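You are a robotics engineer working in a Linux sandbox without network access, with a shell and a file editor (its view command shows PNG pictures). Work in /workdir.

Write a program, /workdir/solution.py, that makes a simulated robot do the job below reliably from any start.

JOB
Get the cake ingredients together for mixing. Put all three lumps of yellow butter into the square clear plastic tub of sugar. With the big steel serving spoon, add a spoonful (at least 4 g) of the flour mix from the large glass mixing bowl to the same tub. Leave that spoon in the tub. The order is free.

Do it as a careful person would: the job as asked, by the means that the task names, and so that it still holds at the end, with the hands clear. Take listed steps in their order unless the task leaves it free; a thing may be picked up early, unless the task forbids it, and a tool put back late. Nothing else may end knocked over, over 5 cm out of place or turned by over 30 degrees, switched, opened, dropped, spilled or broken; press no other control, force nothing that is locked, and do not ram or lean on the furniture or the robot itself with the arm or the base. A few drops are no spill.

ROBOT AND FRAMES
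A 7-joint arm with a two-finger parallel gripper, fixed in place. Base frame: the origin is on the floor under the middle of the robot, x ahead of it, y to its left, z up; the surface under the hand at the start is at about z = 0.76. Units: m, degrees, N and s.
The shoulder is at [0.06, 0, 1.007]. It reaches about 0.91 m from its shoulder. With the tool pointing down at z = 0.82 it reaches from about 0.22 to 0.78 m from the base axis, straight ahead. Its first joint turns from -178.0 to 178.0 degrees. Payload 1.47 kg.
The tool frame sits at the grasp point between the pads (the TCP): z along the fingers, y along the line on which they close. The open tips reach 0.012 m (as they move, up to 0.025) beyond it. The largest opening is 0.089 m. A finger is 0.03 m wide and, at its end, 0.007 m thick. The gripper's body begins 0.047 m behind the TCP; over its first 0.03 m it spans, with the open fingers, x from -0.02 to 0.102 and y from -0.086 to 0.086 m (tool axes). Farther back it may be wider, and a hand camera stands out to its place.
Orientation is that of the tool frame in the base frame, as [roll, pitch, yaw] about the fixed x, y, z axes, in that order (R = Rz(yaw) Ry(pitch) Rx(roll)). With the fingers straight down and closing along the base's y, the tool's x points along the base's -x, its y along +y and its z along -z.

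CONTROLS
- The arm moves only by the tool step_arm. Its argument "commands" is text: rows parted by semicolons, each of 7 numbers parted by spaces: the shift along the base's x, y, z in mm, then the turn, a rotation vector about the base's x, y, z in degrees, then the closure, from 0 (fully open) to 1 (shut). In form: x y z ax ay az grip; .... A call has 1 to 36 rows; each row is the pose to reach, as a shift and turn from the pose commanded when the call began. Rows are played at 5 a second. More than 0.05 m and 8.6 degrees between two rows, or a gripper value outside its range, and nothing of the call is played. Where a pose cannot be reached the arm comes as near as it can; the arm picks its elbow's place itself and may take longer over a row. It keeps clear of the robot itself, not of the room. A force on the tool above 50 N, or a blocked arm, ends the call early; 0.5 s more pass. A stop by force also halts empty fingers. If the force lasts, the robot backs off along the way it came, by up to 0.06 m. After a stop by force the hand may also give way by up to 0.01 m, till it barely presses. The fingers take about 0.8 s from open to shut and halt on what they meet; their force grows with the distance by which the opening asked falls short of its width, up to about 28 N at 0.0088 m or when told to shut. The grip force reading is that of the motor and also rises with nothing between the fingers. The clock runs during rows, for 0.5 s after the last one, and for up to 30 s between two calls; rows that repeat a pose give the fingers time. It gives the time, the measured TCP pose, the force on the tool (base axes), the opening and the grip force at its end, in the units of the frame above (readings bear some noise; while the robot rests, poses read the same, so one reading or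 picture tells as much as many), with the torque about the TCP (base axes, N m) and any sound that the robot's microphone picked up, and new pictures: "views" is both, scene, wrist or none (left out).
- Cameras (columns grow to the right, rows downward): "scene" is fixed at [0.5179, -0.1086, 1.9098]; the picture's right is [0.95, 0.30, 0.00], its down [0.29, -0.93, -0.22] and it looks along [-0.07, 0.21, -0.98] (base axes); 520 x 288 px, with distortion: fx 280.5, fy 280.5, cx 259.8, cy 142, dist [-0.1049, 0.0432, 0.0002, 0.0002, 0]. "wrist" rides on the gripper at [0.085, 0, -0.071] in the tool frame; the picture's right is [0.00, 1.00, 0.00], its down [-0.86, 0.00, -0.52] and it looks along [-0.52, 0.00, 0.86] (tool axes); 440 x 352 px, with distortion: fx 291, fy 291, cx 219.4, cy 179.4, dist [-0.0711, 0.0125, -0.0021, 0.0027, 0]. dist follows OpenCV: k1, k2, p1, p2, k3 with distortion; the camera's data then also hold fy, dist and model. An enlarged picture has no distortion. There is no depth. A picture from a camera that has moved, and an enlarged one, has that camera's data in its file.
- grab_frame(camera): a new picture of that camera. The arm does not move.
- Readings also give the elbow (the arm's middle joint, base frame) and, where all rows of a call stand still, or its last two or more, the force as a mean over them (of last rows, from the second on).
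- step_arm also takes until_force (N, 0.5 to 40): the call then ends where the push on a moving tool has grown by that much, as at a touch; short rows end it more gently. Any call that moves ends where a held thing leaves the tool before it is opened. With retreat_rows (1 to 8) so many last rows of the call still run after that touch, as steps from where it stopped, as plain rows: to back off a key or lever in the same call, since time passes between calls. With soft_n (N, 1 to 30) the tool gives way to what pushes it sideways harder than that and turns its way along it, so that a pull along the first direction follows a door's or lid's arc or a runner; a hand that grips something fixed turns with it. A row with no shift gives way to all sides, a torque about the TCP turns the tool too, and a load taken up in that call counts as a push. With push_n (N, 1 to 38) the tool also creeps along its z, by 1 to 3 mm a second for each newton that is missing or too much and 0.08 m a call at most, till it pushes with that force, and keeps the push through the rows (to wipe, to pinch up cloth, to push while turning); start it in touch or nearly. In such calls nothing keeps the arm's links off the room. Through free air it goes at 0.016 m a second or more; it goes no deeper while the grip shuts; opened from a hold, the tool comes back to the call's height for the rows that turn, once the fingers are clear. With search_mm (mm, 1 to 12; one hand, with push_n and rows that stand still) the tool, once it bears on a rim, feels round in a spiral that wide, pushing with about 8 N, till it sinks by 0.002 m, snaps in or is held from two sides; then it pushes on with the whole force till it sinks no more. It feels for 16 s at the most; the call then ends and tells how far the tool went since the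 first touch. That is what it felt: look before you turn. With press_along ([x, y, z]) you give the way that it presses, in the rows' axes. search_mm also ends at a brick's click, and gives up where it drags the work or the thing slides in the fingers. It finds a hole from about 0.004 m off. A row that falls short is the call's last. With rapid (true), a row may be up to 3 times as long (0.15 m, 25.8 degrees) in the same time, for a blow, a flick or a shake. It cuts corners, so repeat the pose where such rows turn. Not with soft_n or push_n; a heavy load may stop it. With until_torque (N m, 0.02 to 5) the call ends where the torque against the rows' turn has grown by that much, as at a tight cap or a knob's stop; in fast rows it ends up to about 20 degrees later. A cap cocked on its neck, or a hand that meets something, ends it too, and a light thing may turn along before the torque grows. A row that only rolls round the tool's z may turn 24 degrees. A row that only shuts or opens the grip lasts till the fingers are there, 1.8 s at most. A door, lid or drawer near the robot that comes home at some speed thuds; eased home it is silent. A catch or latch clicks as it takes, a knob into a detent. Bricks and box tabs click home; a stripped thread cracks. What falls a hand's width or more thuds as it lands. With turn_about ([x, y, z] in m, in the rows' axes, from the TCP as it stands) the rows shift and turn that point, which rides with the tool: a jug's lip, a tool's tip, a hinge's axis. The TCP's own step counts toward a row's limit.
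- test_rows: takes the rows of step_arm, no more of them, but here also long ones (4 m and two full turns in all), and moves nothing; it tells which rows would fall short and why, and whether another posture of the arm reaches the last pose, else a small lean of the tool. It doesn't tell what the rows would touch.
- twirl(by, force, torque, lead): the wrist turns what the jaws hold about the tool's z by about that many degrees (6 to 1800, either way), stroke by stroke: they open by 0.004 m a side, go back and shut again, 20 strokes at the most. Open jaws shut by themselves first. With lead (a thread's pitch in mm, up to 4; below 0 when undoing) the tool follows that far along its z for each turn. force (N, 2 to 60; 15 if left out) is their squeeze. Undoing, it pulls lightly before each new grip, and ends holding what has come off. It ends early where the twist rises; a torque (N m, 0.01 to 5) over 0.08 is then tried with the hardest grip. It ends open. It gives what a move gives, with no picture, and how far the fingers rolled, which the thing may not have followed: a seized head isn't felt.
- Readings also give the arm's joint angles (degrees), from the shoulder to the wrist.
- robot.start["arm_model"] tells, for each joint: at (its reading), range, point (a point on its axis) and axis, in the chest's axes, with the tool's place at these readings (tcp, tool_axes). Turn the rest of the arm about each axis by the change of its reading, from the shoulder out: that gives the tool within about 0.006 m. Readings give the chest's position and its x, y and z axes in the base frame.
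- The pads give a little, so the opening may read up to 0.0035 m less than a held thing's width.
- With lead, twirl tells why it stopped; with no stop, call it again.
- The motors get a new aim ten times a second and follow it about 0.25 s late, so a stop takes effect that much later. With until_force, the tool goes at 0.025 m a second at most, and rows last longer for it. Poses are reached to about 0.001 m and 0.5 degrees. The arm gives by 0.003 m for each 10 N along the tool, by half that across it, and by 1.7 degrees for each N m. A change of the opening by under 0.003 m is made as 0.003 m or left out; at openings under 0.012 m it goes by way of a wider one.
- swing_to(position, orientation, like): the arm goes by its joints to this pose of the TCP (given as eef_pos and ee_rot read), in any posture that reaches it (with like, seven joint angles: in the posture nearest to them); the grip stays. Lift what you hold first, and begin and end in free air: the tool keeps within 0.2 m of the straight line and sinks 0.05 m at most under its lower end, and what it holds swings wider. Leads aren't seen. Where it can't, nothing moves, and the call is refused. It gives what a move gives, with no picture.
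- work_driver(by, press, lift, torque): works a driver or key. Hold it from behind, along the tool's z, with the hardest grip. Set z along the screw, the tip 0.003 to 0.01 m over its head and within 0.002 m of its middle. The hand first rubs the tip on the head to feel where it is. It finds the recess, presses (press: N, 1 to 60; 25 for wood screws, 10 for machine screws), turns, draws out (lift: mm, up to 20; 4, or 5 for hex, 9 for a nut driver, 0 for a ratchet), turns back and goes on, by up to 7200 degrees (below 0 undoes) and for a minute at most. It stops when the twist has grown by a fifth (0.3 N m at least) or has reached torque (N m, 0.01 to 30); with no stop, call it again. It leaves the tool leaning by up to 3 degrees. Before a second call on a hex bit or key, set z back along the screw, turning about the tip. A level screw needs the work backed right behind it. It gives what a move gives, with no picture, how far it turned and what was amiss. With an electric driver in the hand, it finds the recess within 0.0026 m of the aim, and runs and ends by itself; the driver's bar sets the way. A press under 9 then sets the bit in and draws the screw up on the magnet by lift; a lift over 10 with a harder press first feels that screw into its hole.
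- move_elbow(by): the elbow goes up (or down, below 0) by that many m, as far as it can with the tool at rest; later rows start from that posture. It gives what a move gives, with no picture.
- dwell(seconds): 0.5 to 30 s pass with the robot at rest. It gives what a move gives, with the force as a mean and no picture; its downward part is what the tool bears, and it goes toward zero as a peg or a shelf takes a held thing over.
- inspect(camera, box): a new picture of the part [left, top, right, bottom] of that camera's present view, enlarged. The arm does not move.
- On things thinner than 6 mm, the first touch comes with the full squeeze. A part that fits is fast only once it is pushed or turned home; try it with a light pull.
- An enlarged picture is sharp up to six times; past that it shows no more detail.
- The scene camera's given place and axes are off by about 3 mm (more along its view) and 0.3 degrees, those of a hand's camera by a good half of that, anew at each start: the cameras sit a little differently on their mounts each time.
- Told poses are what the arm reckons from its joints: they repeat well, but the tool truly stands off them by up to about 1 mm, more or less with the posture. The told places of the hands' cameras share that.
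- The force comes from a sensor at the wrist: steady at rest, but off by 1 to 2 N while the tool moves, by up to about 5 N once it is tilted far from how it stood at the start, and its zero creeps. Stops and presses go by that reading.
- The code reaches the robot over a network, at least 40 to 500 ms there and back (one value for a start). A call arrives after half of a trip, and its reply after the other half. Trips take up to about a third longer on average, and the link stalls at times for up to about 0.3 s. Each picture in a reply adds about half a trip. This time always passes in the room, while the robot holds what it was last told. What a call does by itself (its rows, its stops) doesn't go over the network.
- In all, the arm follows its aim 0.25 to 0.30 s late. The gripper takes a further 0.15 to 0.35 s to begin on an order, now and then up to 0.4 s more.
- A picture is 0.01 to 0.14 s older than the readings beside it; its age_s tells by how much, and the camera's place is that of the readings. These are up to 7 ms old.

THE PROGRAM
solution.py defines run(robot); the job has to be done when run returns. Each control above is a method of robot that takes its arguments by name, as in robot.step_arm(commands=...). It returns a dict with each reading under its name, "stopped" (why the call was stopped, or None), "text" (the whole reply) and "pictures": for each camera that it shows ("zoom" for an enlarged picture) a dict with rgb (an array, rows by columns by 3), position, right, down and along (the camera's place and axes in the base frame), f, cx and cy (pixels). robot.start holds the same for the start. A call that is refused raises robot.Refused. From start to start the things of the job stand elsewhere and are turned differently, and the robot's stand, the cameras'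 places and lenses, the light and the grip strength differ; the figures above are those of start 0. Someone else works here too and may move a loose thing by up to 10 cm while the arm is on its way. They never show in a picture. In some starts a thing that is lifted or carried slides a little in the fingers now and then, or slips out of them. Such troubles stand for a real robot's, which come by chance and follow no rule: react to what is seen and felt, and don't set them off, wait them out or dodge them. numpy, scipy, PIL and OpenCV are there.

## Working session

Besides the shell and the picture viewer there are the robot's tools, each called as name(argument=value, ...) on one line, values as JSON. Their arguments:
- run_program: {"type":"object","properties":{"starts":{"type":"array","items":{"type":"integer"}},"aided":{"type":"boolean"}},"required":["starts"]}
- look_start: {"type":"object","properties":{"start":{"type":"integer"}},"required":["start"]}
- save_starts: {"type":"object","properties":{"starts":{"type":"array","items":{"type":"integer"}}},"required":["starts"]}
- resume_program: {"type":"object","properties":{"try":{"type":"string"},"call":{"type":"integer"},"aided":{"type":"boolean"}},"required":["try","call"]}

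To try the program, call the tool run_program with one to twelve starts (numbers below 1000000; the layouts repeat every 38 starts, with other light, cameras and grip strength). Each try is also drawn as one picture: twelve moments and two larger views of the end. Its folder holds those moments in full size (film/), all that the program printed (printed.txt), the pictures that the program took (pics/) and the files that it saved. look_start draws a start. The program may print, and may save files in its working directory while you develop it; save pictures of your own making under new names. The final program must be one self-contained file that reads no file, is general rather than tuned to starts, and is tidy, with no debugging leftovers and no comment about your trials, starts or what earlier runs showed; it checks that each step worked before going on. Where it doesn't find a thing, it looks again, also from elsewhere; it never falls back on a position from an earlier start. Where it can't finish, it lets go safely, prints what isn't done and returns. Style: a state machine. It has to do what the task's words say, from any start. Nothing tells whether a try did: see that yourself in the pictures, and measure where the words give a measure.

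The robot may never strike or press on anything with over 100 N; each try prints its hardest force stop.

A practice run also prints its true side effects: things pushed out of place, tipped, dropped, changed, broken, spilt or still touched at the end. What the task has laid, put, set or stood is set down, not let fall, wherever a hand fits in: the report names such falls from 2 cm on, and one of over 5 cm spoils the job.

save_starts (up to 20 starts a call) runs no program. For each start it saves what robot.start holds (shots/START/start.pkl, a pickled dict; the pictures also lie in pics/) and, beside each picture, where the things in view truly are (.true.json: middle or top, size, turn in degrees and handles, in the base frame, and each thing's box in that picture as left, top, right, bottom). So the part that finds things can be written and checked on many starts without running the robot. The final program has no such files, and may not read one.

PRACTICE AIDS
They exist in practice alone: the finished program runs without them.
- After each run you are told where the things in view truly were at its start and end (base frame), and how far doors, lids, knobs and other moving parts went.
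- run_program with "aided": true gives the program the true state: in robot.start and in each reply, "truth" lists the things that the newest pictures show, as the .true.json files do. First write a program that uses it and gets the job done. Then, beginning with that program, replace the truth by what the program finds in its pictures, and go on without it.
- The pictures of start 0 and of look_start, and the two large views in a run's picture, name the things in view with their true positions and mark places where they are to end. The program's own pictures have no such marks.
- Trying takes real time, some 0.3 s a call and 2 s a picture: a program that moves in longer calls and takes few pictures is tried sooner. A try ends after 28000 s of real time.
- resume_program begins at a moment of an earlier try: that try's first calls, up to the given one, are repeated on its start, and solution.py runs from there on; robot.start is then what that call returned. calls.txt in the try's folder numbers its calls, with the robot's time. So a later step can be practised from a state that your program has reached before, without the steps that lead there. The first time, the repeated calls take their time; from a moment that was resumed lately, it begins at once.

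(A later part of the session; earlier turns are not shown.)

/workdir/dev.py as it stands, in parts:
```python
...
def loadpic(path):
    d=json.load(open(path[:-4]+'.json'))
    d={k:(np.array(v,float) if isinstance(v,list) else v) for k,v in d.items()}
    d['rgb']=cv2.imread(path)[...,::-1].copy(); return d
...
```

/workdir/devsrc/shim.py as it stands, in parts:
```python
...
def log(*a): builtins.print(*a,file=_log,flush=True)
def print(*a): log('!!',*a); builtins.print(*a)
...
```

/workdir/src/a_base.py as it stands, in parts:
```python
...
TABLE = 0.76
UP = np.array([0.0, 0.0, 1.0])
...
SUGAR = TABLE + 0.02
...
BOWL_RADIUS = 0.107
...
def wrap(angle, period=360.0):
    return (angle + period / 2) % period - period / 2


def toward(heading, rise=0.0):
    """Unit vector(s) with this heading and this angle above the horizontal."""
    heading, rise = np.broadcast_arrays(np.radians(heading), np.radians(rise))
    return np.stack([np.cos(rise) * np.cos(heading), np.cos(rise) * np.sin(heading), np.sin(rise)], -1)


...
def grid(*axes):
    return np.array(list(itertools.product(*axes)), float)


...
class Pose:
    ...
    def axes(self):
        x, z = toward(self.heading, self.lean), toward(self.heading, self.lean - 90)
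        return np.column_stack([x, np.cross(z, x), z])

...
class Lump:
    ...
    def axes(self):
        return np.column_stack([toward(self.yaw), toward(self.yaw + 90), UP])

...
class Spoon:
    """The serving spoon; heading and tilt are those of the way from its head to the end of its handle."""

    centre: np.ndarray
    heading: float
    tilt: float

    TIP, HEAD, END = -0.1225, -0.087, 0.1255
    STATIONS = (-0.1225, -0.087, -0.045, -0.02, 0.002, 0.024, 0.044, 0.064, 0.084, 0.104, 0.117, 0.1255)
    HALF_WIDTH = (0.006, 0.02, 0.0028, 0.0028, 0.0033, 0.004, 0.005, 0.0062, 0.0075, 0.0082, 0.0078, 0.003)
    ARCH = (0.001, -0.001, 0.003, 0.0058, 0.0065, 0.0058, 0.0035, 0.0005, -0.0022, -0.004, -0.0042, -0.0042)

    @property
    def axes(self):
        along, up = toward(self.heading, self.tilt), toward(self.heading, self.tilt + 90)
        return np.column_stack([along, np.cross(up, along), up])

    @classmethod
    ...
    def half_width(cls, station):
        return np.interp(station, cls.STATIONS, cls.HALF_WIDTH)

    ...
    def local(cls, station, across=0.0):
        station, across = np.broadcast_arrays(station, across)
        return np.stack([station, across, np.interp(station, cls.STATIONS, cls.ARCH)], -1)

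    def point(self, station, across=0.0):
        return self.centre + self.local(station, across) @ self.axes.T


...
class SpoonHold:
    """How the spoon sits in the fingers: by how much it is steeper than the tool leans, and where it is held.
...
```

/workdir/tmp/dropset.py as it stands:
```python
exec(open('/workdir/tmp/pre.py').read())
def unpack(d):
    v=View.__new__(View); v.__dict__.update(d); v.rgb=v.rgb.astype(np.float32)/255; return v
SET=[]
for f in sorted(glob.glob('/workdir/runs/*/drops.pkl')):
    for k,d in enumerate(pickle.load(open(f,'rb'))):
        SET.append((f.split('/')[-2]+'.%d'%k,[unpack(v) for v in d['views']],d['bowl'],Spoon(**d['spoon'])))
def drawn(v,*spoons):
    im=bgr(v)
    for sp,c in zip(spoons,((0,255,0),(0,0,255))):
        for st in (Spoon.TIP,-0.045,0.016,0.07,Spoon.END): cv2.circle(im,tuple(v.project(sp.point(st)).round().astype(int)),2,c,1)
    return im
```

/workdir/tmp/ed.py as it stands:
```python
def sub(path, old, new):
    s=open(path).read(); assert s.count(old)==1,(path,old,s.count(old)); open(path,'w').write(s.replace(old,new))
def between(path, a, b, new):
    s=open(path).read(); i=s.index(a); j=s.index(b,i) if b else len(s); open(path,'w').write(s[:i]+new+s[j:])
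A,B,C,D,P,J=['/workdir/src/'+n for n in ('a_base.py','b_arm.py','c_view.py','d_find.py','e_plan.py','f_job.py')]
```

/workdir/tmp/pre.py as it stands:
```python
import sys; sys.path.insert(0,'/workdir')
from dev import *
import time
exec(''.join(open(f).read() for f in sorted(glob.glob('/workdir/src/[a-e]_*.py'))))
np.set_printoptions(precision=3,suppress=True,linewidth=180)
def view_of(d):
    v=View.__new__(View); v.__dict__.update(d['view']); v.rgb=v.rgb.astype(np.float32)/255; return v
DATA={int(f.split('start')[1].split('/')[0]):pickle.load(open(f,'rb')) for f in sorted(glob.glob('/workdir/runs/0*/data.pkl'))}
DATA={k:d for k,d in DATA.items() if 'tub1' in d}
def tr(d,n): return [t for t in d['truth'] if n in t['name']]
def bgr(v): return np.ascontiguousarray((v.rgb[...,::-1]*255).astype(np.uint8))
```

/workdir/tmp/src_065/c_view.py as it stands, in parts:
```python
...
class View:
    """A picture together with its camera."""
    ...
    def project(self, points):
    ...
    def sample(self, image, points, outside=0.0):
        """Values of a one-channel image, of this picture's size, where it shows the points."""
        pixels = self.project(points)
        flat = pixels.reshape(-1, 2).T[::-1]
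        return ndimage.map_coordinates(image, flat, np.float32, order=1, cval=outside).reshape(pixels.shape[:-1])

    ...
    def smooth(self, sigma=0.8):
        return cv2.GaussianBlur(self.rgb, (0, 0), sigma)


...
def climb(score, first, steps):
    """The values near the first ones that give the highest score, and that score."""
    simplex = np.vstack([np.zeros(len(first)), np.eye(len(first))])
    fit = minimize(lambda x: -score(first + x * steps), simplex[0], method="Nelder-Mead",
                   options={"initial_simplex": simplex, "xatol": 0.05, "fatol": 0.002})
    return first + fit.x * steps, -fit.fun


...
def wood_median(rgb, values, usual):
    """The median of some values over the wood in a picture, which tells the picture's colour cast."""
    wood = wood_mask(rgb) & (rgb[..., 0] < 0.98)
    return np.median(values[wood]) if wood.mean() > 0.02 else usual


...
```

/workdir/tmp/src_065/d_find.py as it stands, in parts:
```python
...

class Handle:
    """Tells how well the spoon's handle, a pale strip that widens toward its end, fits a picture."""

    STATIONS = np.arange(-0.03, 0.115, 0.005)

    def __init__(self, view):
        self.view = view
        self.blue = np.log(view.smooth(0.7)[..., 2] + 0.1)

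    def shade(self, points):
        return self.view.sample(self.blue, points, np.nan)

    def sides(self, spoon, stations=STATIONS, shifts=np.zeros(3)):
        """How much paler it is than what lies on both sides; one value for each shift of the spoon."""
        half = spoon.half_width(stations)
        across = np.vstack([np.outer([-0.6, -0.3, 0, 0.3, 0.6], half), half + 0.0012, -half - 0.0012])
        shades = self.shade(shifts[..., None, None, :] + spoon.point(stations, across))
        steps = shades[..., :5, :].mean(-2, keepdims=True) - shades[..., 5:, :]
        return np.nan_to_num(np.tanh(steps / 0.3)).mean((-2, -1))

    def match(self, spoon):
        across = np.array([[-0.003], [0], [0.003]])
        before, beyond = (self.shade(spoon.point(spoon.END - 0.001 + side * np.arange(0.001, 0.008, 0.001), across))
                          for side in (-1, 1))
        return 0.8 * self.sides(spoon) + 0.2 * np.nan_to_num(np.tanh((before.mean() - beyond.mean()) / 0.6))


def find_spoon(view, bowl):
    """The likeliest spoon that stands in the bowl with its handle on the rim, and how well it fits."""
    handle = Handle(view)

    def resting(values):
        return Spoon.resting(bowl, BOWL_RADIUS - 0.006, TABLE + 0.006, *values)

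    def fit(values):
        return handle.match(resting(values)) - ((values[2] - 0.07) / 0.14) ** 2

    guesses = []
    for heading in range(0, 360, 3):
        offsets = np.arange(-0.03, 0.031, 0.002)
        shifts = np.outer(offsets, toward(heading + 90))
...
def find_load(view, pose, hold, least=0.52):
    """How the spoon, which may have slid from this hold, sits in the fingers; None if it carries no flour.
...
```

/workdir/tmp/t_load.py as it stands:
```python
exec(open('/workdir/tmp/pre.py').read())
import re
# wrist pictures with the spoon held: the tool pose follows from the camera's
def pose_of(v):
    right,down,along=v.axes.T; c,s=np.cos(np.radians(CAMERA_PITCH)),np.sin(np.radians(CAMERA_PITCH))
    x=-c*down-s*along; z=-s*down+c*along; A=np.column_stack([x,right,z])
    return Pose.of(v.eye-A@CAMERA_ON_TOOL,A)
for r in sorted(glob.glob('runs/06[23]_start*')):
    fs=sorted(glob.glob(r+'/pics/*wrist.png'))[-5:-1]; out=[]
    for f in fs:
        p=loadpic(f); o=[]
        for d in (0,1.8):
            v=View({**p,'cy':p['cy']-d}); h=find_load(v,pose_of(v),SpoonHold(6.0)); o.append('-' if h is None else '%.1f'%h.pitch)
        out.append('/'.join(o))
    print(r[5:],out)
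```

View /workdir/tmp/m.png

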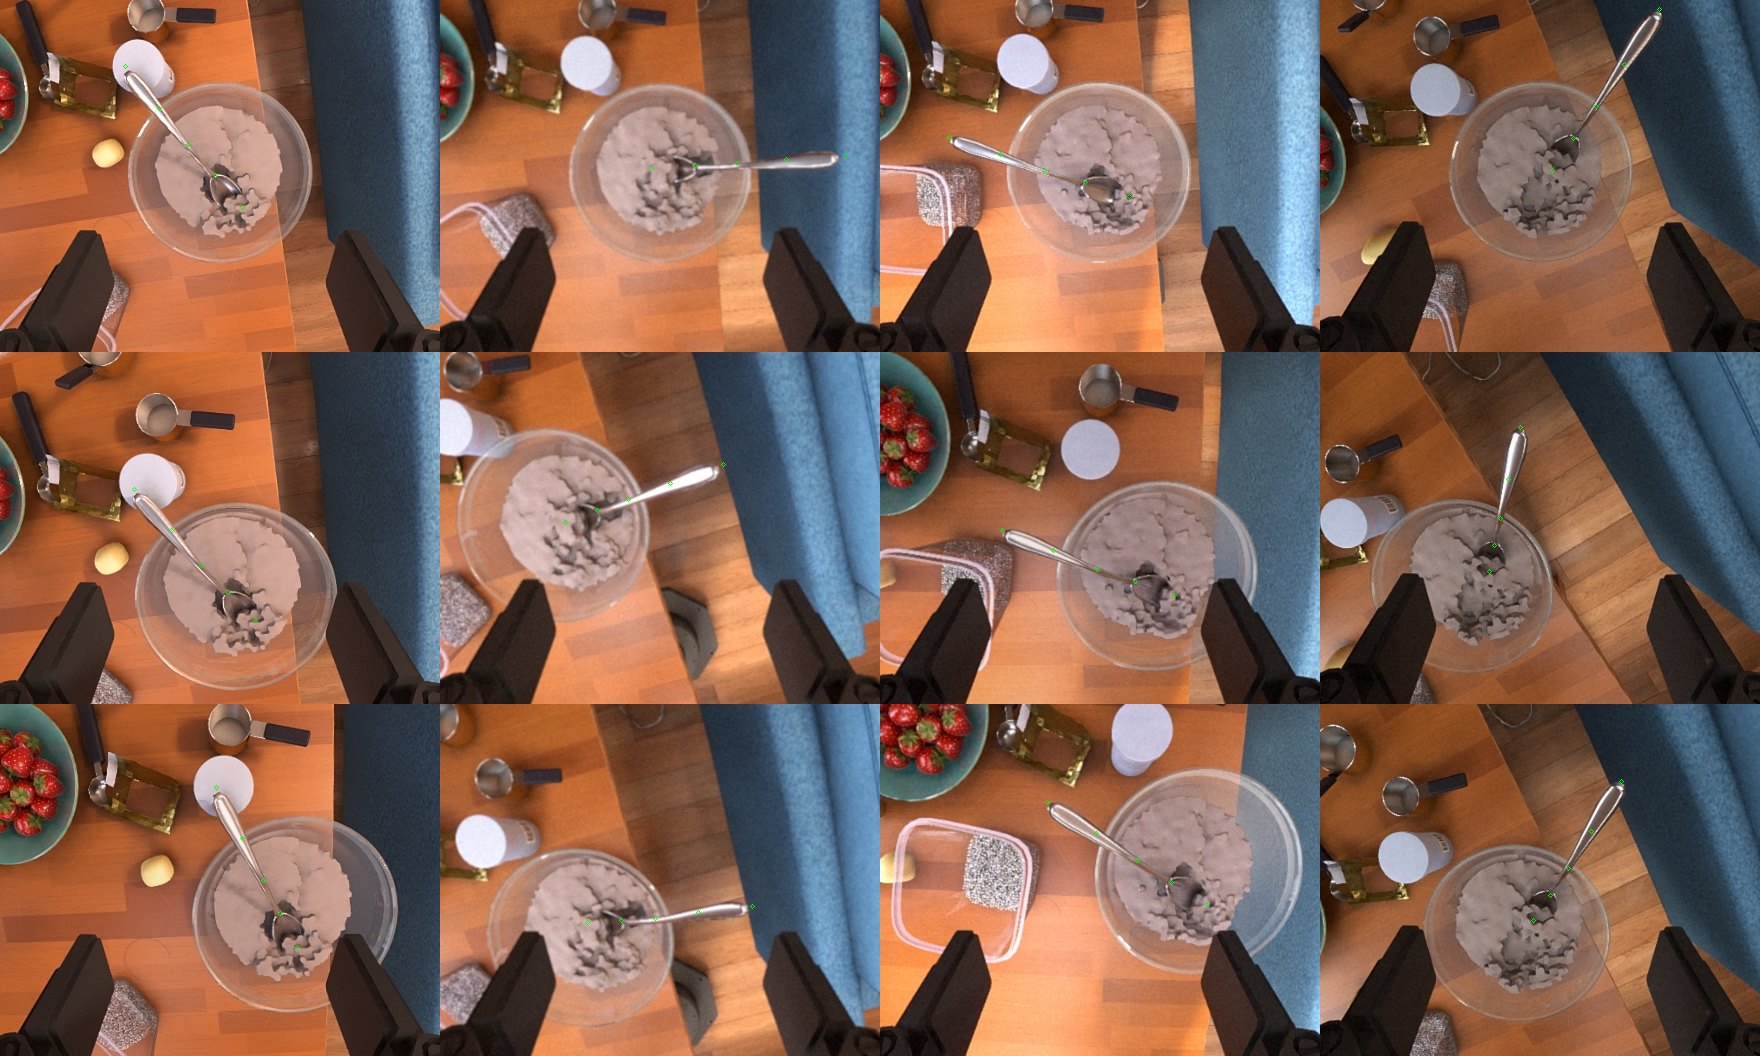

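```bash
cd /workdir && python - <<'E'
exec(open('tmp/ed.py').read())
between(D,'def find_spoon','def find_load','''def find_spoon(views, bowl):
    """The likeliest spoon that has its head in the flour and its handle on the bowl's rim, and how well it fits.

    The first picture shows the whole bowl. It takes more of them, from other places, to tell how steep the spoon is.
    """
    handles, radius = [Handle(view) for view in views], BOWL_RADIUS - 0.006

    def resting(values):
        on_rim, heading, station, floor, lift = values
        return Spoon.resting(bowl + lift * UP, radius, floor, heading, radius * toward(on_rim - heading)[1], station)

    def fit(values):
        unusual = np.array([(values[2] - 0.06) / 0.4, (values[3] - SUGAR) / 0.15, values[4] / 0.03])
        return np.mean([handle.match(resting(values)) for handle in handles]) - unusual @ unusual

    lines, offsets = [], np.arange(-0.06, 0.061, 0.002)
    for heading, station in grid(range(0, 360, 3), (0.06, 0.01)):
        spoon = resting((heading, heading, station, SUGAR, 0))
        scores = handles[0].sides(spoon, Handle.STATIONS[:-4:2], np.outer(offsets, toward(heading + 90)))
        lines.append((scores.max(), heading + np.degrees(np.arcsin(offsets[scores.argmax()] / radius)), heading))
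    starts = [max(grid([on_rim], [heading], np.arange(-0.036, 0.1, 0.008), TABLE + np.arange(0.006, 0.05, 0.01), [0]),
                  key=fit) for _, on_rim, heading in sorted(lines)[-5:]]
    steps = np.array([1.0, 2.0, 0.004, 0.005, 0.002])
    values, _ = max((climb(fit, start, steps) for start in starts), key=lambda climbed: climbed[1])
    values, score = climb(fit, values, steps)
    return resting(values), score


''')
E
cat > tmp/t_d2.py <<'E'
exec(open('/workdir/tmp/dropset.py').read())
from multiprocessing import Pool
def one(k):
    n,views,bowl,t=SET[k]; t0=time.process_time()
    s1,c1=find_spoon(views[:1],bowl); t1=time.process_time()
    sp,sc=find_spoon(views,bowl)
    e=(1000*(sp.point(0.016)-t.point(0.016))@t.axes).round(1)
    print(n,round(c1,2),round(1000*np.linalg.norm(s1.point(0.04)-t.point(0.04))),'|',round(sc,2),e,round(wrap(sp.heading-t.heading)),round(sp.tilt-t.tilt),'| %.1f %.1f s'%(t1-t0,time.process_time()-t1),flush=True)
    return [*e,wrap(sp.heading-t.heading),sp.tilt-t.tilt]
if __name__=='__main__':
    with Pool(2) as p: R=np.array(p.map(one,range(len(SET))))
    print(R.mean(0),R.std(0),np.abs(R).max(0))
E
python tmp/t_d2.py
```

```text
067_start0.0 0.76 3 | 0.65 [ 1.8  0.9 -5.4] -1 6 | 2.2 4.9 s
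067_start14.0 0.72 3 | 0.65 [-1.4  3.4 -1.2] -2 2 | 3.3 4.8 s
067_start0.1 0.63 4 | 0.52 [-4.1 -0.8 -0.6] 0 0 | 1.7 5.5 s
067_start14.1 0.61 12 | 0.51 [16.2  4.  -3.3] -3 2 | 1.8 4.7 s
067_start0.2 0.64 11 | 0.52 [12.3  1.2 -3.5] -1 0 | 2.2 4.7 s
067_start14.2 0.66 22 | 0.52 [20.   3.2 -1.9] -1 -1 | 1.9 4.3 s
067_start14.3 0.64 8 | 0.53 [13.   2.5 -2.7] -2 0 | 1.6 4.4 s
067_start0.3 0.84 5 | 0.76 [-2.3 -0.9 -4.4] 1 3 | 2.0 4.9 s
067_start14.4 0.68 5 | 0.61 [-0.6  1.6 -6.3] 1 8 | 1.6 4.5 s
067_start0.4 0.83 4 | 0.78 [-2.4 -1.2 -3.5] 0 4 | 1.8 4.4 s
067_start276.0 0.9 87 | 0.67 [-0.9  1.  -0.9] 0 2 | 1.8 3.7 s
067_start283.0 0.74 4 | 0.69 [-1.   4.1 -4.5] -1 6 | 2.1 4.4 s
067_start276.1 0.81 73 | 0.69 [-1.5  0.8 -1.9] -1 5 | 1.8 4.5 s
067_start283.1 0.77 7 | 0.68 [-3.5  3.7 -3.9] -1 5 | 1.6 3.9 s
067_start276.2 0.75 2 | 0.69 [-2.5  1.  -2. ] -1 4 | 1.7 4.4 s
067_start283.2 0.62 16 | 0.52 [18.   4.7 -4.8] -2 1 | 1.6 4.4 s
067_start276.3 0.67 59 | 0.59 [-5.9  4.7 -0.8] -2 2 | 1.9 4.0 s
067_start283.3 0.79 67 | 0.66 [-6.9  3.3 -2.3] 1 2 | 2.3 4.1 s
067_start276.4 0.75 74 | 0.72 [-5.2  0.5  0.1] 0 2 | 1.7 4.6 s
067_start283.4 0.66 9 | 0.73 [-6.7 -2.3 -0.2] -1 -2 | 1.8 5.3 s
067_start31.0 0.89 72 | 0.69 [ 1.1  2.6 -3.2] 0 6 | 2.1 4.8 s
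067_start37.0 0.9 77 | 0.65 [-0.5  4.2 -3.1] 0 3 | 2.0 4.4 s
067_start31.1 0.87 85 | 0.72 [-1.9  1.9 -1.6] -1 5 | 1.9 4.0 s
067_start37.1 0.87 76 | 0.66 [-1.4  3.8 -3.5] -1 3 | 2.0 4.7 s
067_start31.2 0.81 85 | 0.76 [-4.8  1.  -0.4] 1 3 | 1.6 4.6 s
067_start37.2 0.65 4 | 0.56 [-2.3  5.5 -0.8] -2 1 | 1.7 4.3 s
067_start31.3 0.57 12 | 0.47 [15.1  3.2 -1.6] -1 -2 | 1.7 4.7 s
067_start37.3 0.61 5 | 0.53 [-1.5  7.9 -3.3] -5 5 | 1.8 4.3 s
067_start31.4 0.57 13 | 0.49 [15.   3.1 -2.9] -1 -2 | 2.3 4.7 s
067_start37.4 0.65 46 | 0.58 [-3.9  5.5 -1.5] -3 1 | 1.8 4.1 s
067_start5.0 0.86 76 | 0.69 [ 4.2  1.6 -9. ] -1 9 | 2.0 4.6 s
067_start6.0 0.76 4 | 0.71 [ 3.5  1.2 -6.8] -2 7 | 1.6 4.2 s
067_start5.1 0.83 76 | 0.58 [-1.9  3.  -4.8] 1 0 | 1.6 4.2 s
067_start6.1 0.92 4 | 0.87 [-2.1 -0.7 -4.1] 2 6 | 1.9 4.1 s
067_start5.2 0.84 72 | 0.75 [-2.1  1.4 -5.9] 0 5 | 1.8 4.3 s
067_start6.2 0.87 55 | 0.67 [-1.1  0.8 -0.8] -1 0 | 2.0 4.5 s
067_start5.3 0.59 3 | 0.54 [-2.7 -2.3 -4.3] 1 4 | 1.7 3.6 s
067_start6.3 0.78 2 | 0.64 [-0.8  0.9 -2.9] 0 1 | 1.8 4.1 s
067_start5.4 0.57 4 | 0.52 [-2.7 -2.2 -4. ] 2 4 | 1.6 4.4 s
067_start6.4 0.78 24 | 0.69 [-0.1  3.1 -0.1] -2 1 | 2.0 4.2 s
[ 1.137  2.022 -2.965 -0.812  2.774] [7.124 2.262 2.016 1.366 2.707] [20.     7.9    9.     5.067  8.633]
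```

```bash
cd /workdir && cat > tmp/t_d3.py <<'E'
exec(open('/workdir/tmp/dropset.py').read())
pick=[s for s in SET if s[0] in ('067_start5.0','067_start14.2','067_start283.4','067_start31.3','067_start6.1','067_start37.3','067_start0.0')]
st=np.arange(0.145,-0.07,-0.00025); ac=np.arange(-0.0105,0.0106,0.00025)*1.0
cols=[]
for n,views,bowl,t in pick:
    for v in views:
        pts=t.point(st[:,None],ac[None,:]); im=np.dstack([v.sample(v.rgb[...,c],pts) for c in (2,1,0)]); im=(im*255).astype(np.uint8).copy()
        for i in range(0,len(st),16):
            if st[i]<=Spoon.END:
                for s in (-1,1): im[i:i+2,int(round((s*Spoon.half_width(st[i])+0.0105)/0.00025))]=(0,255,0)
        cols.append(np.pad(im,((0,0),(0,3),(0,0))))
cv2.imwrite('tmp/m.png',np.hstack(cols))
E
python tmp/t_d3.py
```

```text
Traceback (most recent call last):
  File "/workdir/tmp/t_d3.py", line 10, in <module>
    for s in (-1,1): im[i:i+2,int(round((s*Spoon.half_width(st[i])+0.0105)/0.00025))]=(0,255,0)
                     ~~^^^^^^^^^^^^^^^^^^^^^^^^^^^^^^^^^^^^^^^^^^^^^^^^^^^^^^^^^^^^^^
IndexError: index 89 is out of bounds for axis 1 with size 85
```

View /workdir/tmp/m.png

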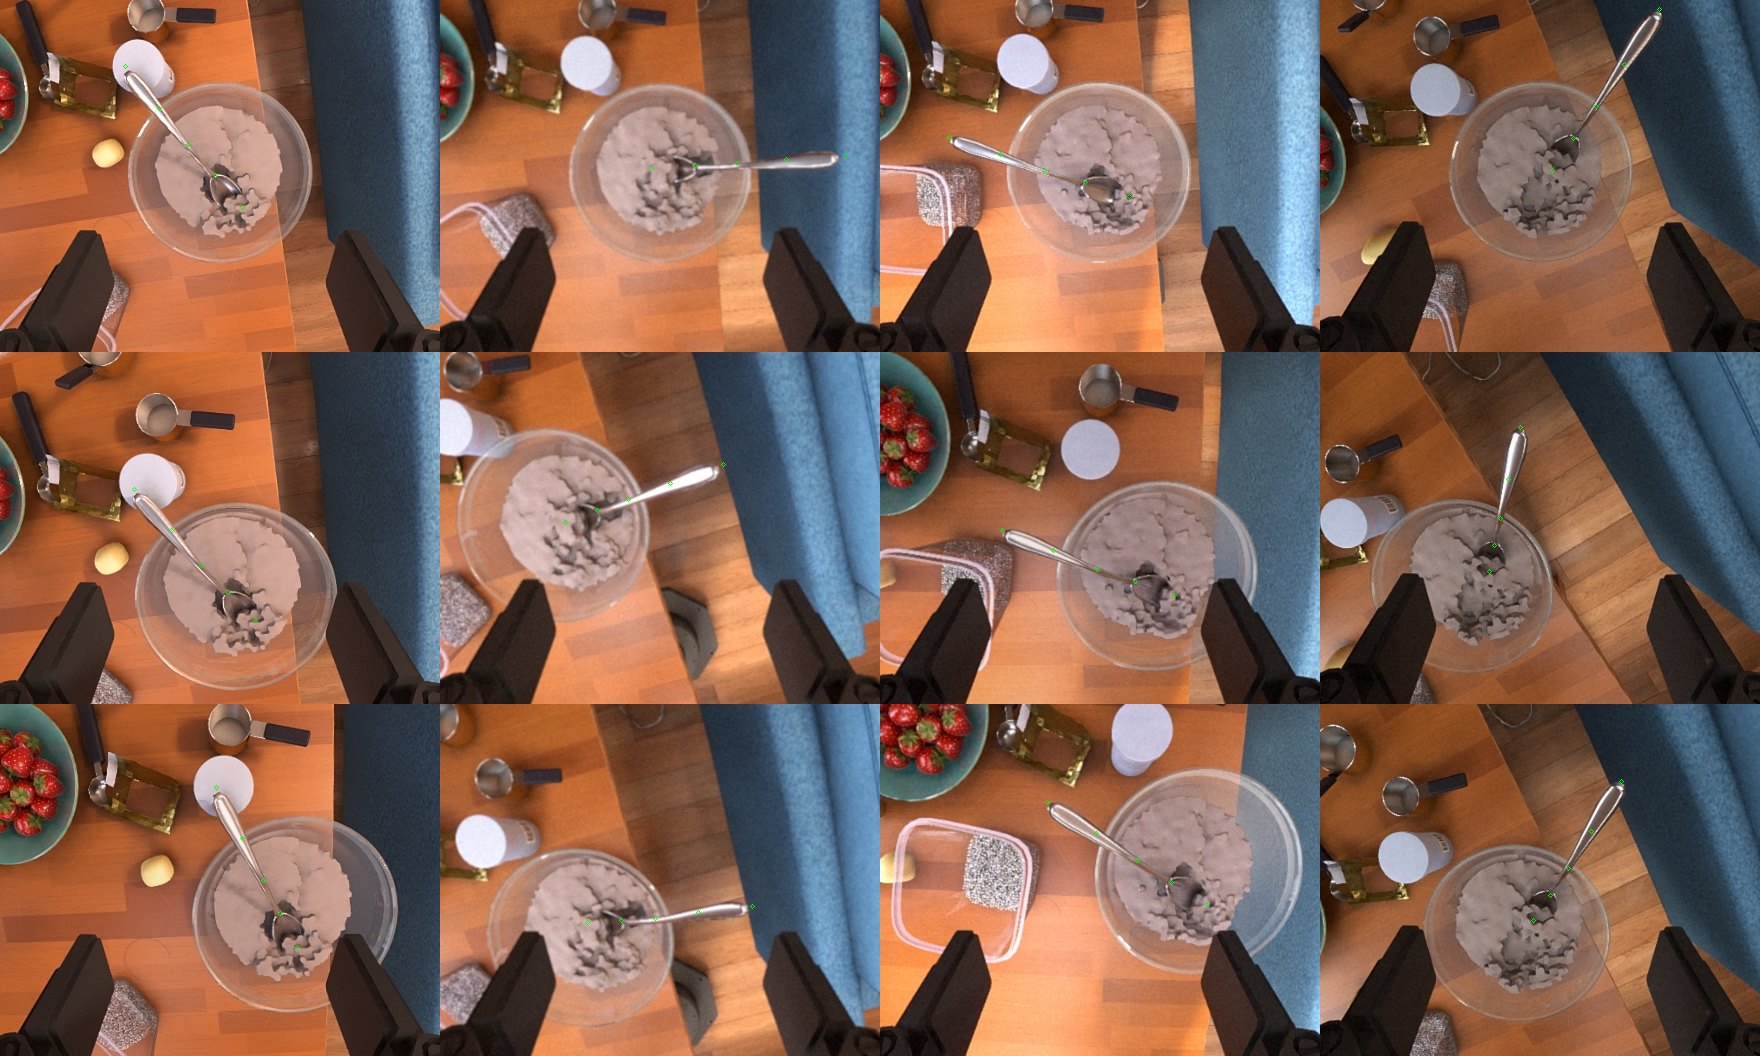

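```bash
cd /workdir && sed -i 's/if st\[i\]<=Spoon.END:/if -0.05<st[i]<=Spoon.END:/' tmp/t_d3.py && python tmp/t_d3.py && echo ok
```

```text
ok
```

View /workdir/tmp/m.png

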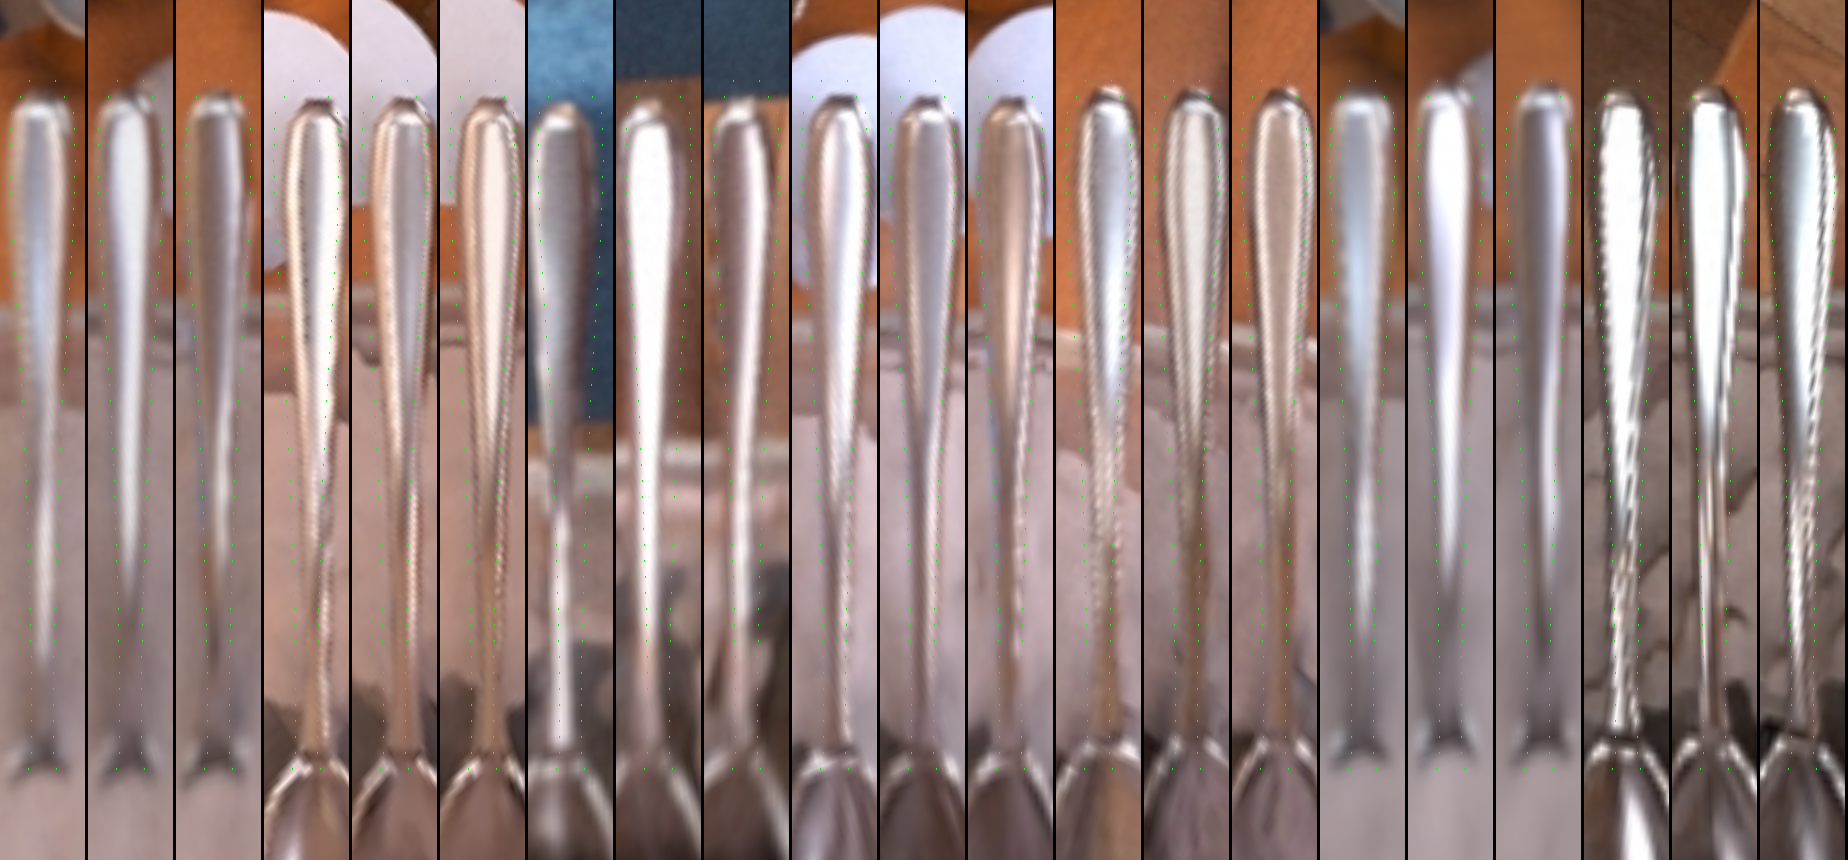

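```bash
cd /workdir && grep -n 'END' src/*.py && python - <<'E'
exec(open('tmp/ed.py').read())
sub(A,"TIP, HEAD, END = -0.1225, -0.087, 0.1255","TIP, HEAD, END = -0.1225, -0.087, 0.1225")
sub(A,"0.084, 0.104, 0.117, 0.1255)","0.084, 0.102, 0.114, 0.1225)")
sub(A,"0.0075, 0.0082, 0.0078, 0.003)","0.0075, 0.0082, 0.0074, 0.003)")
between(D,'class Handle','def find_load','''class Handle:
    """Tells how well the outline of the spoon's handle fits a picture.

    Steel may be paler or darker than its background. So within the outline the colour is to differ in any way from
    the colour farther out, and just outside the outline it is not.
    """

    def __init__(self, view):
        self.view = view
        self.colours = np.log(view.smooth(SIG) + 0.1)
        stations = np.arange(-0.035, 0.111, 0.005)
        sides = Spoon.local(stations, np.outer([-1, 1], Spoon.half_width(stations))).reshape(-1, 3)
        round_end = toward(np.arange(-50, 51, 5))
        edge = np.vstack([sides, Spoon.local(Spoon.END - 0.008) + 0.008 * round_end])
        outward = np.vstack([np.sign(sides) * [0, 1, 0], round_end])
        self.probes = edge + np.multiply.outer(PROBES, outward)

    def match(self, spoon, shifts=np.zeros(3)):
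        """One value for each shift of the spoon."""
        pixels = self.view.project(shifts[..., None, None, :] + spoon.centre + self.probes @ spoon.axes.T)
        colours = cv2.remap(self.colours, np.float32(pixels).reshape(-1, *pixels.shape[-2:]), None, cv2.INTER_LINEAR,
                            borderValue=(np.nan,) * 3).reshape(*pixels.shape[:-1], 3)
        unlike = np.tanh(np.linalg.norm(colours[..., :-1, :, :] - colours[..., -1:, :, :], axis=-1) / SAT)
        return np.nan_to_num(unlike[..., :-1, :].mean(-2) - unlike[..., -1, :]).mean(-1)


SIG, SAT, PROBES, LIFT, FL = 0.6, 0.25, (-0.0025, -0.0008, 0.0012, 0.0035), 0.015, 0.15


def find_spoon(views, bowl):
    """The likeliest spoon that has its head in the flour and its handle on the bowl's rim, and how well it fits.

    The first picture shows the whole bowl. It takes more of them, from other places, to tell how steep the spoon is.
    """
    handles, radius = [Handle(view) for view in views], BOWL_RADIUS - 0.006

    def resting(values):
        on_rim, heading, station, floor, lift = values
        return Spoon.resting(bowl + lift * UP, radius, floor, heading, radius * toward(on_rim - heading)[1], station)

    def fit(values):
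        spoon = resting(values)
        unusual = np.array([(values[2] - 0.06) / 0.4, (values[3] - SUGAR) / FL, values[4] / LIFT])
        return np.mean([handle.match(spoon) for handle in handles]) - unusual @ unusual

    lines, offsets = [], np.arange(-0.06, 0.061, 0.002)
    for heading, station in grid(range(0, 360, 3), (0.06, 0.01)):
        spoon = resting((heading, heading, station, SUGAR, 0))
        scores = handles[0].match(spoon, np.outer(offsets, toward(heading + 90)))
        lines.append((scores.max(), heading + np.degrees(np.arcsin(offsets[scores.argmax()] / radius)), heading))
    starts = [max(grid([on_rim], [heading], np.arange(-0.036, 0.1, 0.004), TABLE + np.arange(0.006, 0.05, 0.01), [0]),
                  key=fit) for _, on_rim, heading in sorted(lines)[-5:]]
    steps = np.array([1.0, 2.0, 0.004, 0.005, 0.002])
    values, _ = max((climb(fit, start, steps) for start in starts), key=lambda climbed: climbed[1])
    values, score = climb(fit, values, steps)
    return resting(values), score


''')
E
python tmp/t_d2.py
```

```text
src/a_base.py:259:    TIP, HEAD, END = -0.1225, -0.087, 0.1255
src/a_base.py:318:        pose, stations = Pose(np.zeros(3), 0.0), np.arange(Spoon.TIP, Spoon.END, 0.005)
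src/d_find.py:189:        before, beyond = (self.shade(spoon.point(spoon.END - 0.001 + side * np.arange(0.001, 0.008, 0.001), across))
067_start0.0 0.48 3 | 0.45 [ 1. -1.  4.] 0 -3 | 1.9 2.8 s
067_start14.0 0.43 3 | 0.46 [-1.1  1.7  3.4] 0 -2 | 2.1 2.7 s
067_start0.1 0.42 2 | 0.39 [ 1.1 -2.3  2.2] 2 -3 | 1.7 2.6 s
067_start14.1 0.49 4 | 0.46 [-0.4  2.   3.4] 0 -1 | 1.8 2.6 s
067_start0.2 0.37 56 | 0.25 [65.8 20.2  1.3] 37 12 | 1.7 2.6 s
067_start14.2 0.49 3 | 0.45 [-0.   2.1  0.4] 0 2 | 1.8 2.7 s
067_start0.3 0.47 3 | 0.44 [ 1.2 -0.7  0.5] 0 -1 | 1.7 2.7 s
067_start14.3 0.54 1 | 0.47 [-0.7  1.   1.3] 0 0 | 1.7 2.8 s
067_start0.4 0.47 2 | 0.47 [ 1.9 -0.6  0.6] 0 1 | 1.7 2.7 s
067_start14.4 0.47 3 | 0.41 [0.1 2.8 0. ] 0 2 | 1.7 2.6 s
067_start276.0 0.41 7 | 0.43 [ 0.3 -1.3  4.1] 0 -2 | 1.7 2.5 s
067_start283.0 0.42 2 | 0.44 [-1.5  1.5  2.7] 0 -1 | 1.7 2.5 s
067_start276.1 0.46 19 | 0.42 [ 1.1 -1.1  2.6] 0 0 | 1.7 2.7 s
067_start283.1 0.43 2 | 0.41 [-1.3  1.4  0.9] 0 1 | 1.7 2.6 s
067_start276.2 0.44 19 | 0.41 [ 0.4 -1.   2.8] 0 -1 | 1.7 2.6 s
067_start283.2 0.39 3 | 0.44 [-1.3  1.4  3.6] 1 -3 | 1.7 2.7 s
067_start276.3 0.47 1 | 0.43 [-0.6  0.1  0.4] 0 2 | 1.7 2.6 s
067_start283.3 0.43 24 | 0.41 [-2.6  0.8  0.8] 0 0 | 1.7 2.7 s
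067_start276.4 0.47 15 | 0.4 [-0.4 -1.5  3.3] 0 -1 | 1.7 2.6 s
067_start283.4 0.47 4 | 0.38 [-0.6 -1.7  1.4] -2 -1 | 1.8 2.6 s
067_start31.0 0.43 2 | 0.44 [0.6 0.7 4.2] 0 -2 | 1.7 2.7 s
067_start37.0 0.45 3 | 0.42 [1.9 1.1 0.9] 0 1 | 1.7 2.6 s
067_start31.1 0.43 12 | 0.44 [1.5 0.6 1.7] -1 1 | 1.7 2.7 s
067_start37.1 0.49 3 | 0.47 [0.9 2.1 0.6] 0 0 | 1.7 2.6 s
067_start31.2 0.41 15 | 0.41 [-0.  -0.2  3.4] -1 0 | 1.7 2.6 s
067_start37.2 0.38 3 | 0.39 [0.6 1.7 1.9] 2 -1 | 1.8 2.6 s
067_start31.3 0.48 3 | 0.47 [0.6 0.4 1.6] 1 1 | 1.9 3.2 s
067_start37.3 0.51 3 | 0.47 [1.8 1.7 0.9] 0 0 | 1.7 3.2 s
067_start31.4 0.48 18 | 0.48 [0.2 0.6 0.8] 1 0 | 2.0 3.0 s
067_start37.4 0.43 51 | 0.42 [ 2.2  1.8 -1.3] 0 3 | 1.7 2.7 s
067_start5.0 0.41 18 | 0.43 [ 2.   0.6 -0.5] -1 -1 | 1.8 2.6 s
067_start6.0 0.41 16 | 0.47 [ 1.8 -0.8  0.4] -1 0 | 2.0 2.9 s
067_start5.1 0.43 15 | 0.39 [ 0.8  0.8 -1.9] 0 -3 | 1.7 2.8 s
067_start6.1 0.44 2 | 0.48 [ 1.2 -1.   0.4] 0 0 | 1.9 2.7 s
067_start5.2 0.47 2 | 0.43 [ 1.3 -0.1 -3. ] 0 2 | 1.7 2.8 s
067_start6.2 0.49 4 | 0.47 [ 2.2 -0.4 -0.1] -1 0 | 2.0 2.7 s
067_start5.3 0.5 3 | 0.43 [ 1.7 -1.  -0.5] 0 0 | 1.7 2.7 s
067_start6.3 0.53 2 | 0.46 [ 1.8  0.4 -0.8] -1 0 | 1.7 2.6 s
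067_start5.4 0.5 1 | 0.43 [ 1.9 -0.4 -1. ] 0 1 | 1.7 2.6 s
067_start6.4 0.52 5 | 0.48 [2.2 0.3 1.1] -1 -1 | 1.7 2.6 s
[2.24  0.818 1.213 0.885 0.03 ] [10.246  3.334  1.69   5.777  2.476] [65.8   20.2    4.2   36.706 12.316]
```

```bash
cd /workdir && python - <<'E'
exec(open('tmp/ed.py').read())
between(D,'    lines, offsets = [], np.arange','    steps = np.array([1.0, 2.0','''    lines, offsets = [], np.arange(-0.06, 0.061, 0.0015)
    for heading, station in grid(range(0, 360, 2), (0.07, 0.04, 0.0)):
        spoon = resting((heading, heading, station, SUGAR, 0))
        scores = handles[0].match(spoon, np.outer(offsets, toward(heading + 90)))
        lines.append((scores.max(), heading + np.degrees(np.arcsin(offsets[scores.argmax()] / radius)), heading))
    starts = [max(grid([on_rim], [heading], np.arange(-0.036, 0.1, 0.004), TABLE + np.arange(0.006, 0.05, 0.01), [0]),
                  key=fit) for _, on_rim, heading in sorted(lines)[-8:]]
''')
E
cat > tmp/t_d2.py <<'E'
exec(open('/workdir/tmp/dropset.py').read())
from multiprocessing import Pool
exec(sys.argv[1] if len(sys.argv)>1 else '')
VERB=len(sys.argv)<2
def one(k):
    n,views,bowl,t=SET[k]; t0=time.process_time()
    sp,sc=find_spoon(views,bowl)
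    e=(1000*(sp.point(0.016)-t.point(0.016))@t.axes).round(1)
    if np.abs(e).max()>4.5 or abs(sp.tilt-t.tilt)>4 or sc<0.33: print(n,round(sc,2),e,round(wrap(sp.heading-t.heading)),round(sp.tilt-t.tilt),'| %.1f s'%(time.process_time()-t0),flush=True)
    return [*e,wrap(sp.heading-t.heading),sp.tilt-t.tilt,sc]
if __name__=='__main__':
    with Pool(2) as p: R=np.array(p.map(one,range(len(SET))))
    print(sys.argv[1:],len(R),R.mean(0).round(2),R.std(0).round(2),np.abs(R).max(0).round(1),R[:,-1].min().round(2))
E
time python tmp/t_d2.py; python tmp/t_d2.py 'LIFT=0.008'; python tmp/t_d2.py 'SAT=0.15';  python tmp/t_d2.py 'PROBES=(-0.002,-0.0005,0.0015,0.004)'
```

```text
[] 40 [ 0.65  0.27  1.11  0.04 -0.26  0.43] [1.12 1.32 1.71 0.72 1.6  0.03] [2.6 2.8 4.3 2.1 3.7 0.5] 0.34
067_start0.1 0.37 [ 1.3 -3.5  5.6] 3 -7 | 4.7 s
067_start283.4 0.38 [-2. -2.  3.] -2 -5 | 4.5 s
['LIFT=0.008'] 40 [ 0.54  0.3   1.32 -0.01 -0.5   0.43] [1.21 1.36 1.84 0.75 1.91 0.03] [2.6 3.5 5.6 3.1 6.8 0.5] 0.36
067_start0.0 0.44 [ 0.8 -0.2  5.8] -2 -6 | 4.1 s
067_start0.1 0.34 [ 1.3 -3.4  5.6] 3 -7 | 4.1 s
067_start0.2 0.34 [ 1.3 -2.5  4.3] 4 -4 | 4.1 s
067_start276.0 0.36 [ 0.2 -0.   7.5] -2 -6 | 4.0 s
067_start276.1 0.28 [36.3 -8.  -3.2] -5 4 | 4.0 s
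067_start283.1 0.29 [26.1 -3.  -5.3] -7 9 | 4.0 s
067_start276.2 0.31 [23.5 -7.2 -1.4] -5 1 | 4.0 s
067_start276.3 0.32 [12.7 -3.4 -5.2] -2 6 | 4.0 s
067_start276.4 0.31 [21.  -7.6 -1.9] -5 3 | 3.9 s
067_start283.4 0.31 [-0.2 -1.6  1.4] -2 -2 | 4.2 s
067_start31.0 0.42 [0.6 0.7 5. ] 0 -4 | 4.1 s
067_start5.0 0.4 [1.2 0.5 2.8] -2 -5 | 4.1 s
067_start6.2 0.4 [ 4.1 -0.7 -3.7] -1 5 | 4.0 s
['SAT=0.15'] 40 [ 3.97 -0.45  0.84 -0.49 -0.15  0.39] [8.11 2.56 2.86 2.08 3.29 0.05] [36.3  8.   7.5  7.   9.1  0.5] 0.28
067_start283.4 0.37 [-2.  -2.1  2.9] -2 -6 | 4.1 s
['PROBES=(-0.002,-0.0005,0.0015,0.004)'] 40 [ 0.27  0.38  1.07 -0.06 -0.23  0.44] [1.21 1.33 1.92 0.68 1.88 0.04] [2.8 2.7 4.4 1.9 5.9 0.5] 0.36
real	1m48.561s
user	3m30.979s
sys	0m0.411s
```

```bash
cd /workdir && python tmp/t_d2.py 'SAT=0.35'; python tmp/t_d2.py 'SAT=0.5'; python tmp/t_d2.py 'SAT=0.35;SIG=0.85;LIFT=0.025'
```

```text
067_start0.2 0.32 [ 0.2 -2.9  3.7] 3 -3 | 4.2 s
067_start31.0 0.42 [-0.3  0.6  5.3] 0 -3 | 4.4 s
['SAT=0.35'] 40 [ 0.31  0.31  1.2  -0.01 -0.26  0.43] [1.19 1.36 1.75 0.75 1.55 0.03] [2.8 2.9 5.3 2.7 3.3 0.5] 0.32
067_start0.2 0.29 [ 0.3 -3.3  3. ] 3 -3 | 4.3 s
067_start283.4 0.42 [-2.6 -1.9  3. ] -2 -5 | 4.2 s
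067_start31.0 0.39 [-0.9  0.6  5.3] 0 -3 | 4.5 s
067_start31.3 0.31 [23.1  0.3 -1.7] 3 1 | 4.0 s
['SAT=0.5'] 40 [ 0.51  0.29  1.24  0.14 -0.42  0.4 ] [3.85 1.39 1.85 0.97 1.65 0.04] [23.1  3.3  5.3  3.5  4.7  0.5] 0.29
067_start14.1 0.27 [  6.4 -35.6   0. ] 23 -2 | 4.1 s
067_start0.2 0.32 [ 0.7 -2.8  1.1] 3 -1 | 4.1 s
067_start276.0 0.4 [ 0.2 -1.4  5.2] 0 -3 | 4.2 s
067_start31.0 0.41 [0.4 0.5 5.8] 0 -2 | 4.3 s
['SAT=0.35;SIG=0.85;LIFT=0.025'] 40 [ 0.64 -0.7   0.77  0.65 -0.01  0.41] [1.59 5.75 2.08 3.71 1.93 0.04] [ 6.4 35.6  5.8 23.2  3.9  0.5] 0.27
```

```bash
cd /workdir && cat > tmp/t_heap.py <<'E'
exec(open('/workdir/tmp/t_load.py').read().split('for r in')[0])
def measure(v):
    pose=pose_of(v); h=find_load(v,pose,SpoonHold(6.0),least=-9)
    shade=np.log(v.smooth(0.7).max(-1)+0.05); rgb=v.smooth(0.7)
    ac=np.array([[-0.002],[0],[0.002]])
    sp=h.spoon(pose); out=[h.pitch]
    for a,b in ((-0.046,-0.028),(-0.056,-0.05),(-0.07,-0.06),(-0.08,-0.07),(-0.095,-0.08)):
        pts=sp.point(np.arange(a,b,0.002),ac); x=v.sample(shade,pts,np.nan); out.append(np.nanmean(x) if np.isfinite(x).any() else np.nan)
    pts=sp.point(np.arange(-0.095,-0.064,0.002),ac); c=np.array([np.nanmean(v.sample(rgb[...,k],pts,np.nan)) for k in range(3)])
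    return [*out,(c.max()-c.min())/c.max(),c.max(),wood_median(rgb,rgb[...,0],0.7)]
import warnings; warnings.simplefilter('ignore')
R=[];N=[]
for r in sorted(glob.glob('runs/05[479]_start*')+glob.glob('runs/06[1-5]_start*')):
    if r[5:] in ('065_start276','065_start283','061_start234'): continue
    for f in sorted(glob.glob(r+'/pics/*wrist.png'))[-5:-2]:
        p=loadpic(f); R.append(measure(View({**p,'cy':p['cy']-1.8}))); N.append(f)
R=np.array(R); print(len(R))
def cols(R): return np.column_stack([R[:,0],R[:,1]-R[:,2],R[:,3]-R[:,2],R[:,4]-R[:,2],R[:,5]-R[:,2],R[:,6],R[:,7],R[:,7]/R[:,8]])
print('pitch, neck-band, h1-band, h2-band, h3-band, spread, bright, rel')
print(np.nanpercentile(cols(R),[0,1,5,50,95,100],axis=0).round(2), np.isnan(cols(R)).sum(0))
for i in np.argsort(cols(R)[:,7])[:6]: print(N[i],cols(R)[i].round(2))
for n in (207,224,255,269,272,274,277):
    p=loadpic(f'runs/065_start283/pics/{n}_wrist.png'); print(n,cols(np.array([measure(View({**p,'cy':p['cy']-1.8}))])).round(2))
E
python tmp/t_heap.py
```

```text
261
pitch, neck-band, h1-band, h2-band, h3-band, spread, bright, rel
[[-0.5   0.36 -0.34  0.11  0.28  0.03  0.09  0.23]
 [ 0.5   0.43 -0.27  0.28  0.57  0.06  0.19  0.35]
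 [ 3.    0.56 -0.01  0.48  0.67  0.09  0.24  0.41]
 [ 9.    1.04  0.46  0.89  1.11  0.15  0.41  0.62]
 [14.5   1.42  0.79  1.4   1.54  0.31  0.59  0.79]
 [26.    1.6   1.18  1.74  1.96  0.43  0.75  0.97]] [0 0 0 0 5 0 0 0]
runs/062_start246/pics/338_wrist.png [24.5   0.75 -0.01  0.11  0.28  0.21  0.09  0.23]
runs/065_start274/pics/252_wrist.png [ 7.    1.29 -0.08  0.57  1.09  0.3   0.2   0.32]
runs/062_start248/pics/282_wrist.png [0.5  1.45 0.57 1.23  nan 0.26 0.27 0.34]
runs/065_start275/pics/190_wrist.png [ 8.5   0.98 -0.29  0.31  0.89  0.22  0.18  0.35]
runs/065_start284/pics/210_wrist.png [ 6.    0.95 -0.34  0.27  0.92  0.16  0.27  0.36]
runs/063_start260/pics/306_wrist.png [16.5   0.98  0.17  0.52  0.81  0.14  0.23  0.37]
207 [[15.    0.43 -0.01  0.09  0.37  0.29  0.04  0.06]]
224 [[18.    0.42 -0.01  0.11  0.41  0.32  0.65  0.92]]
255 [[35.5   0.06  0.03  0.07  0.11  0.15  0.25  0.39]]
269 [[ 1.5   0.43 -0.23 -0.22 -0.21  0.17  0.33  0.48]]
272 [[-0.5   0.8  -0.06 -0.07   nan  0.35  0.29  0.42]]
274 [[-3.    0.74 -0.09   nan   nan  0.36  0.29  0.37]]
277 [[34.   -0.04  0.06  0.15  0.18  0.56  0.19  0.26]]
```

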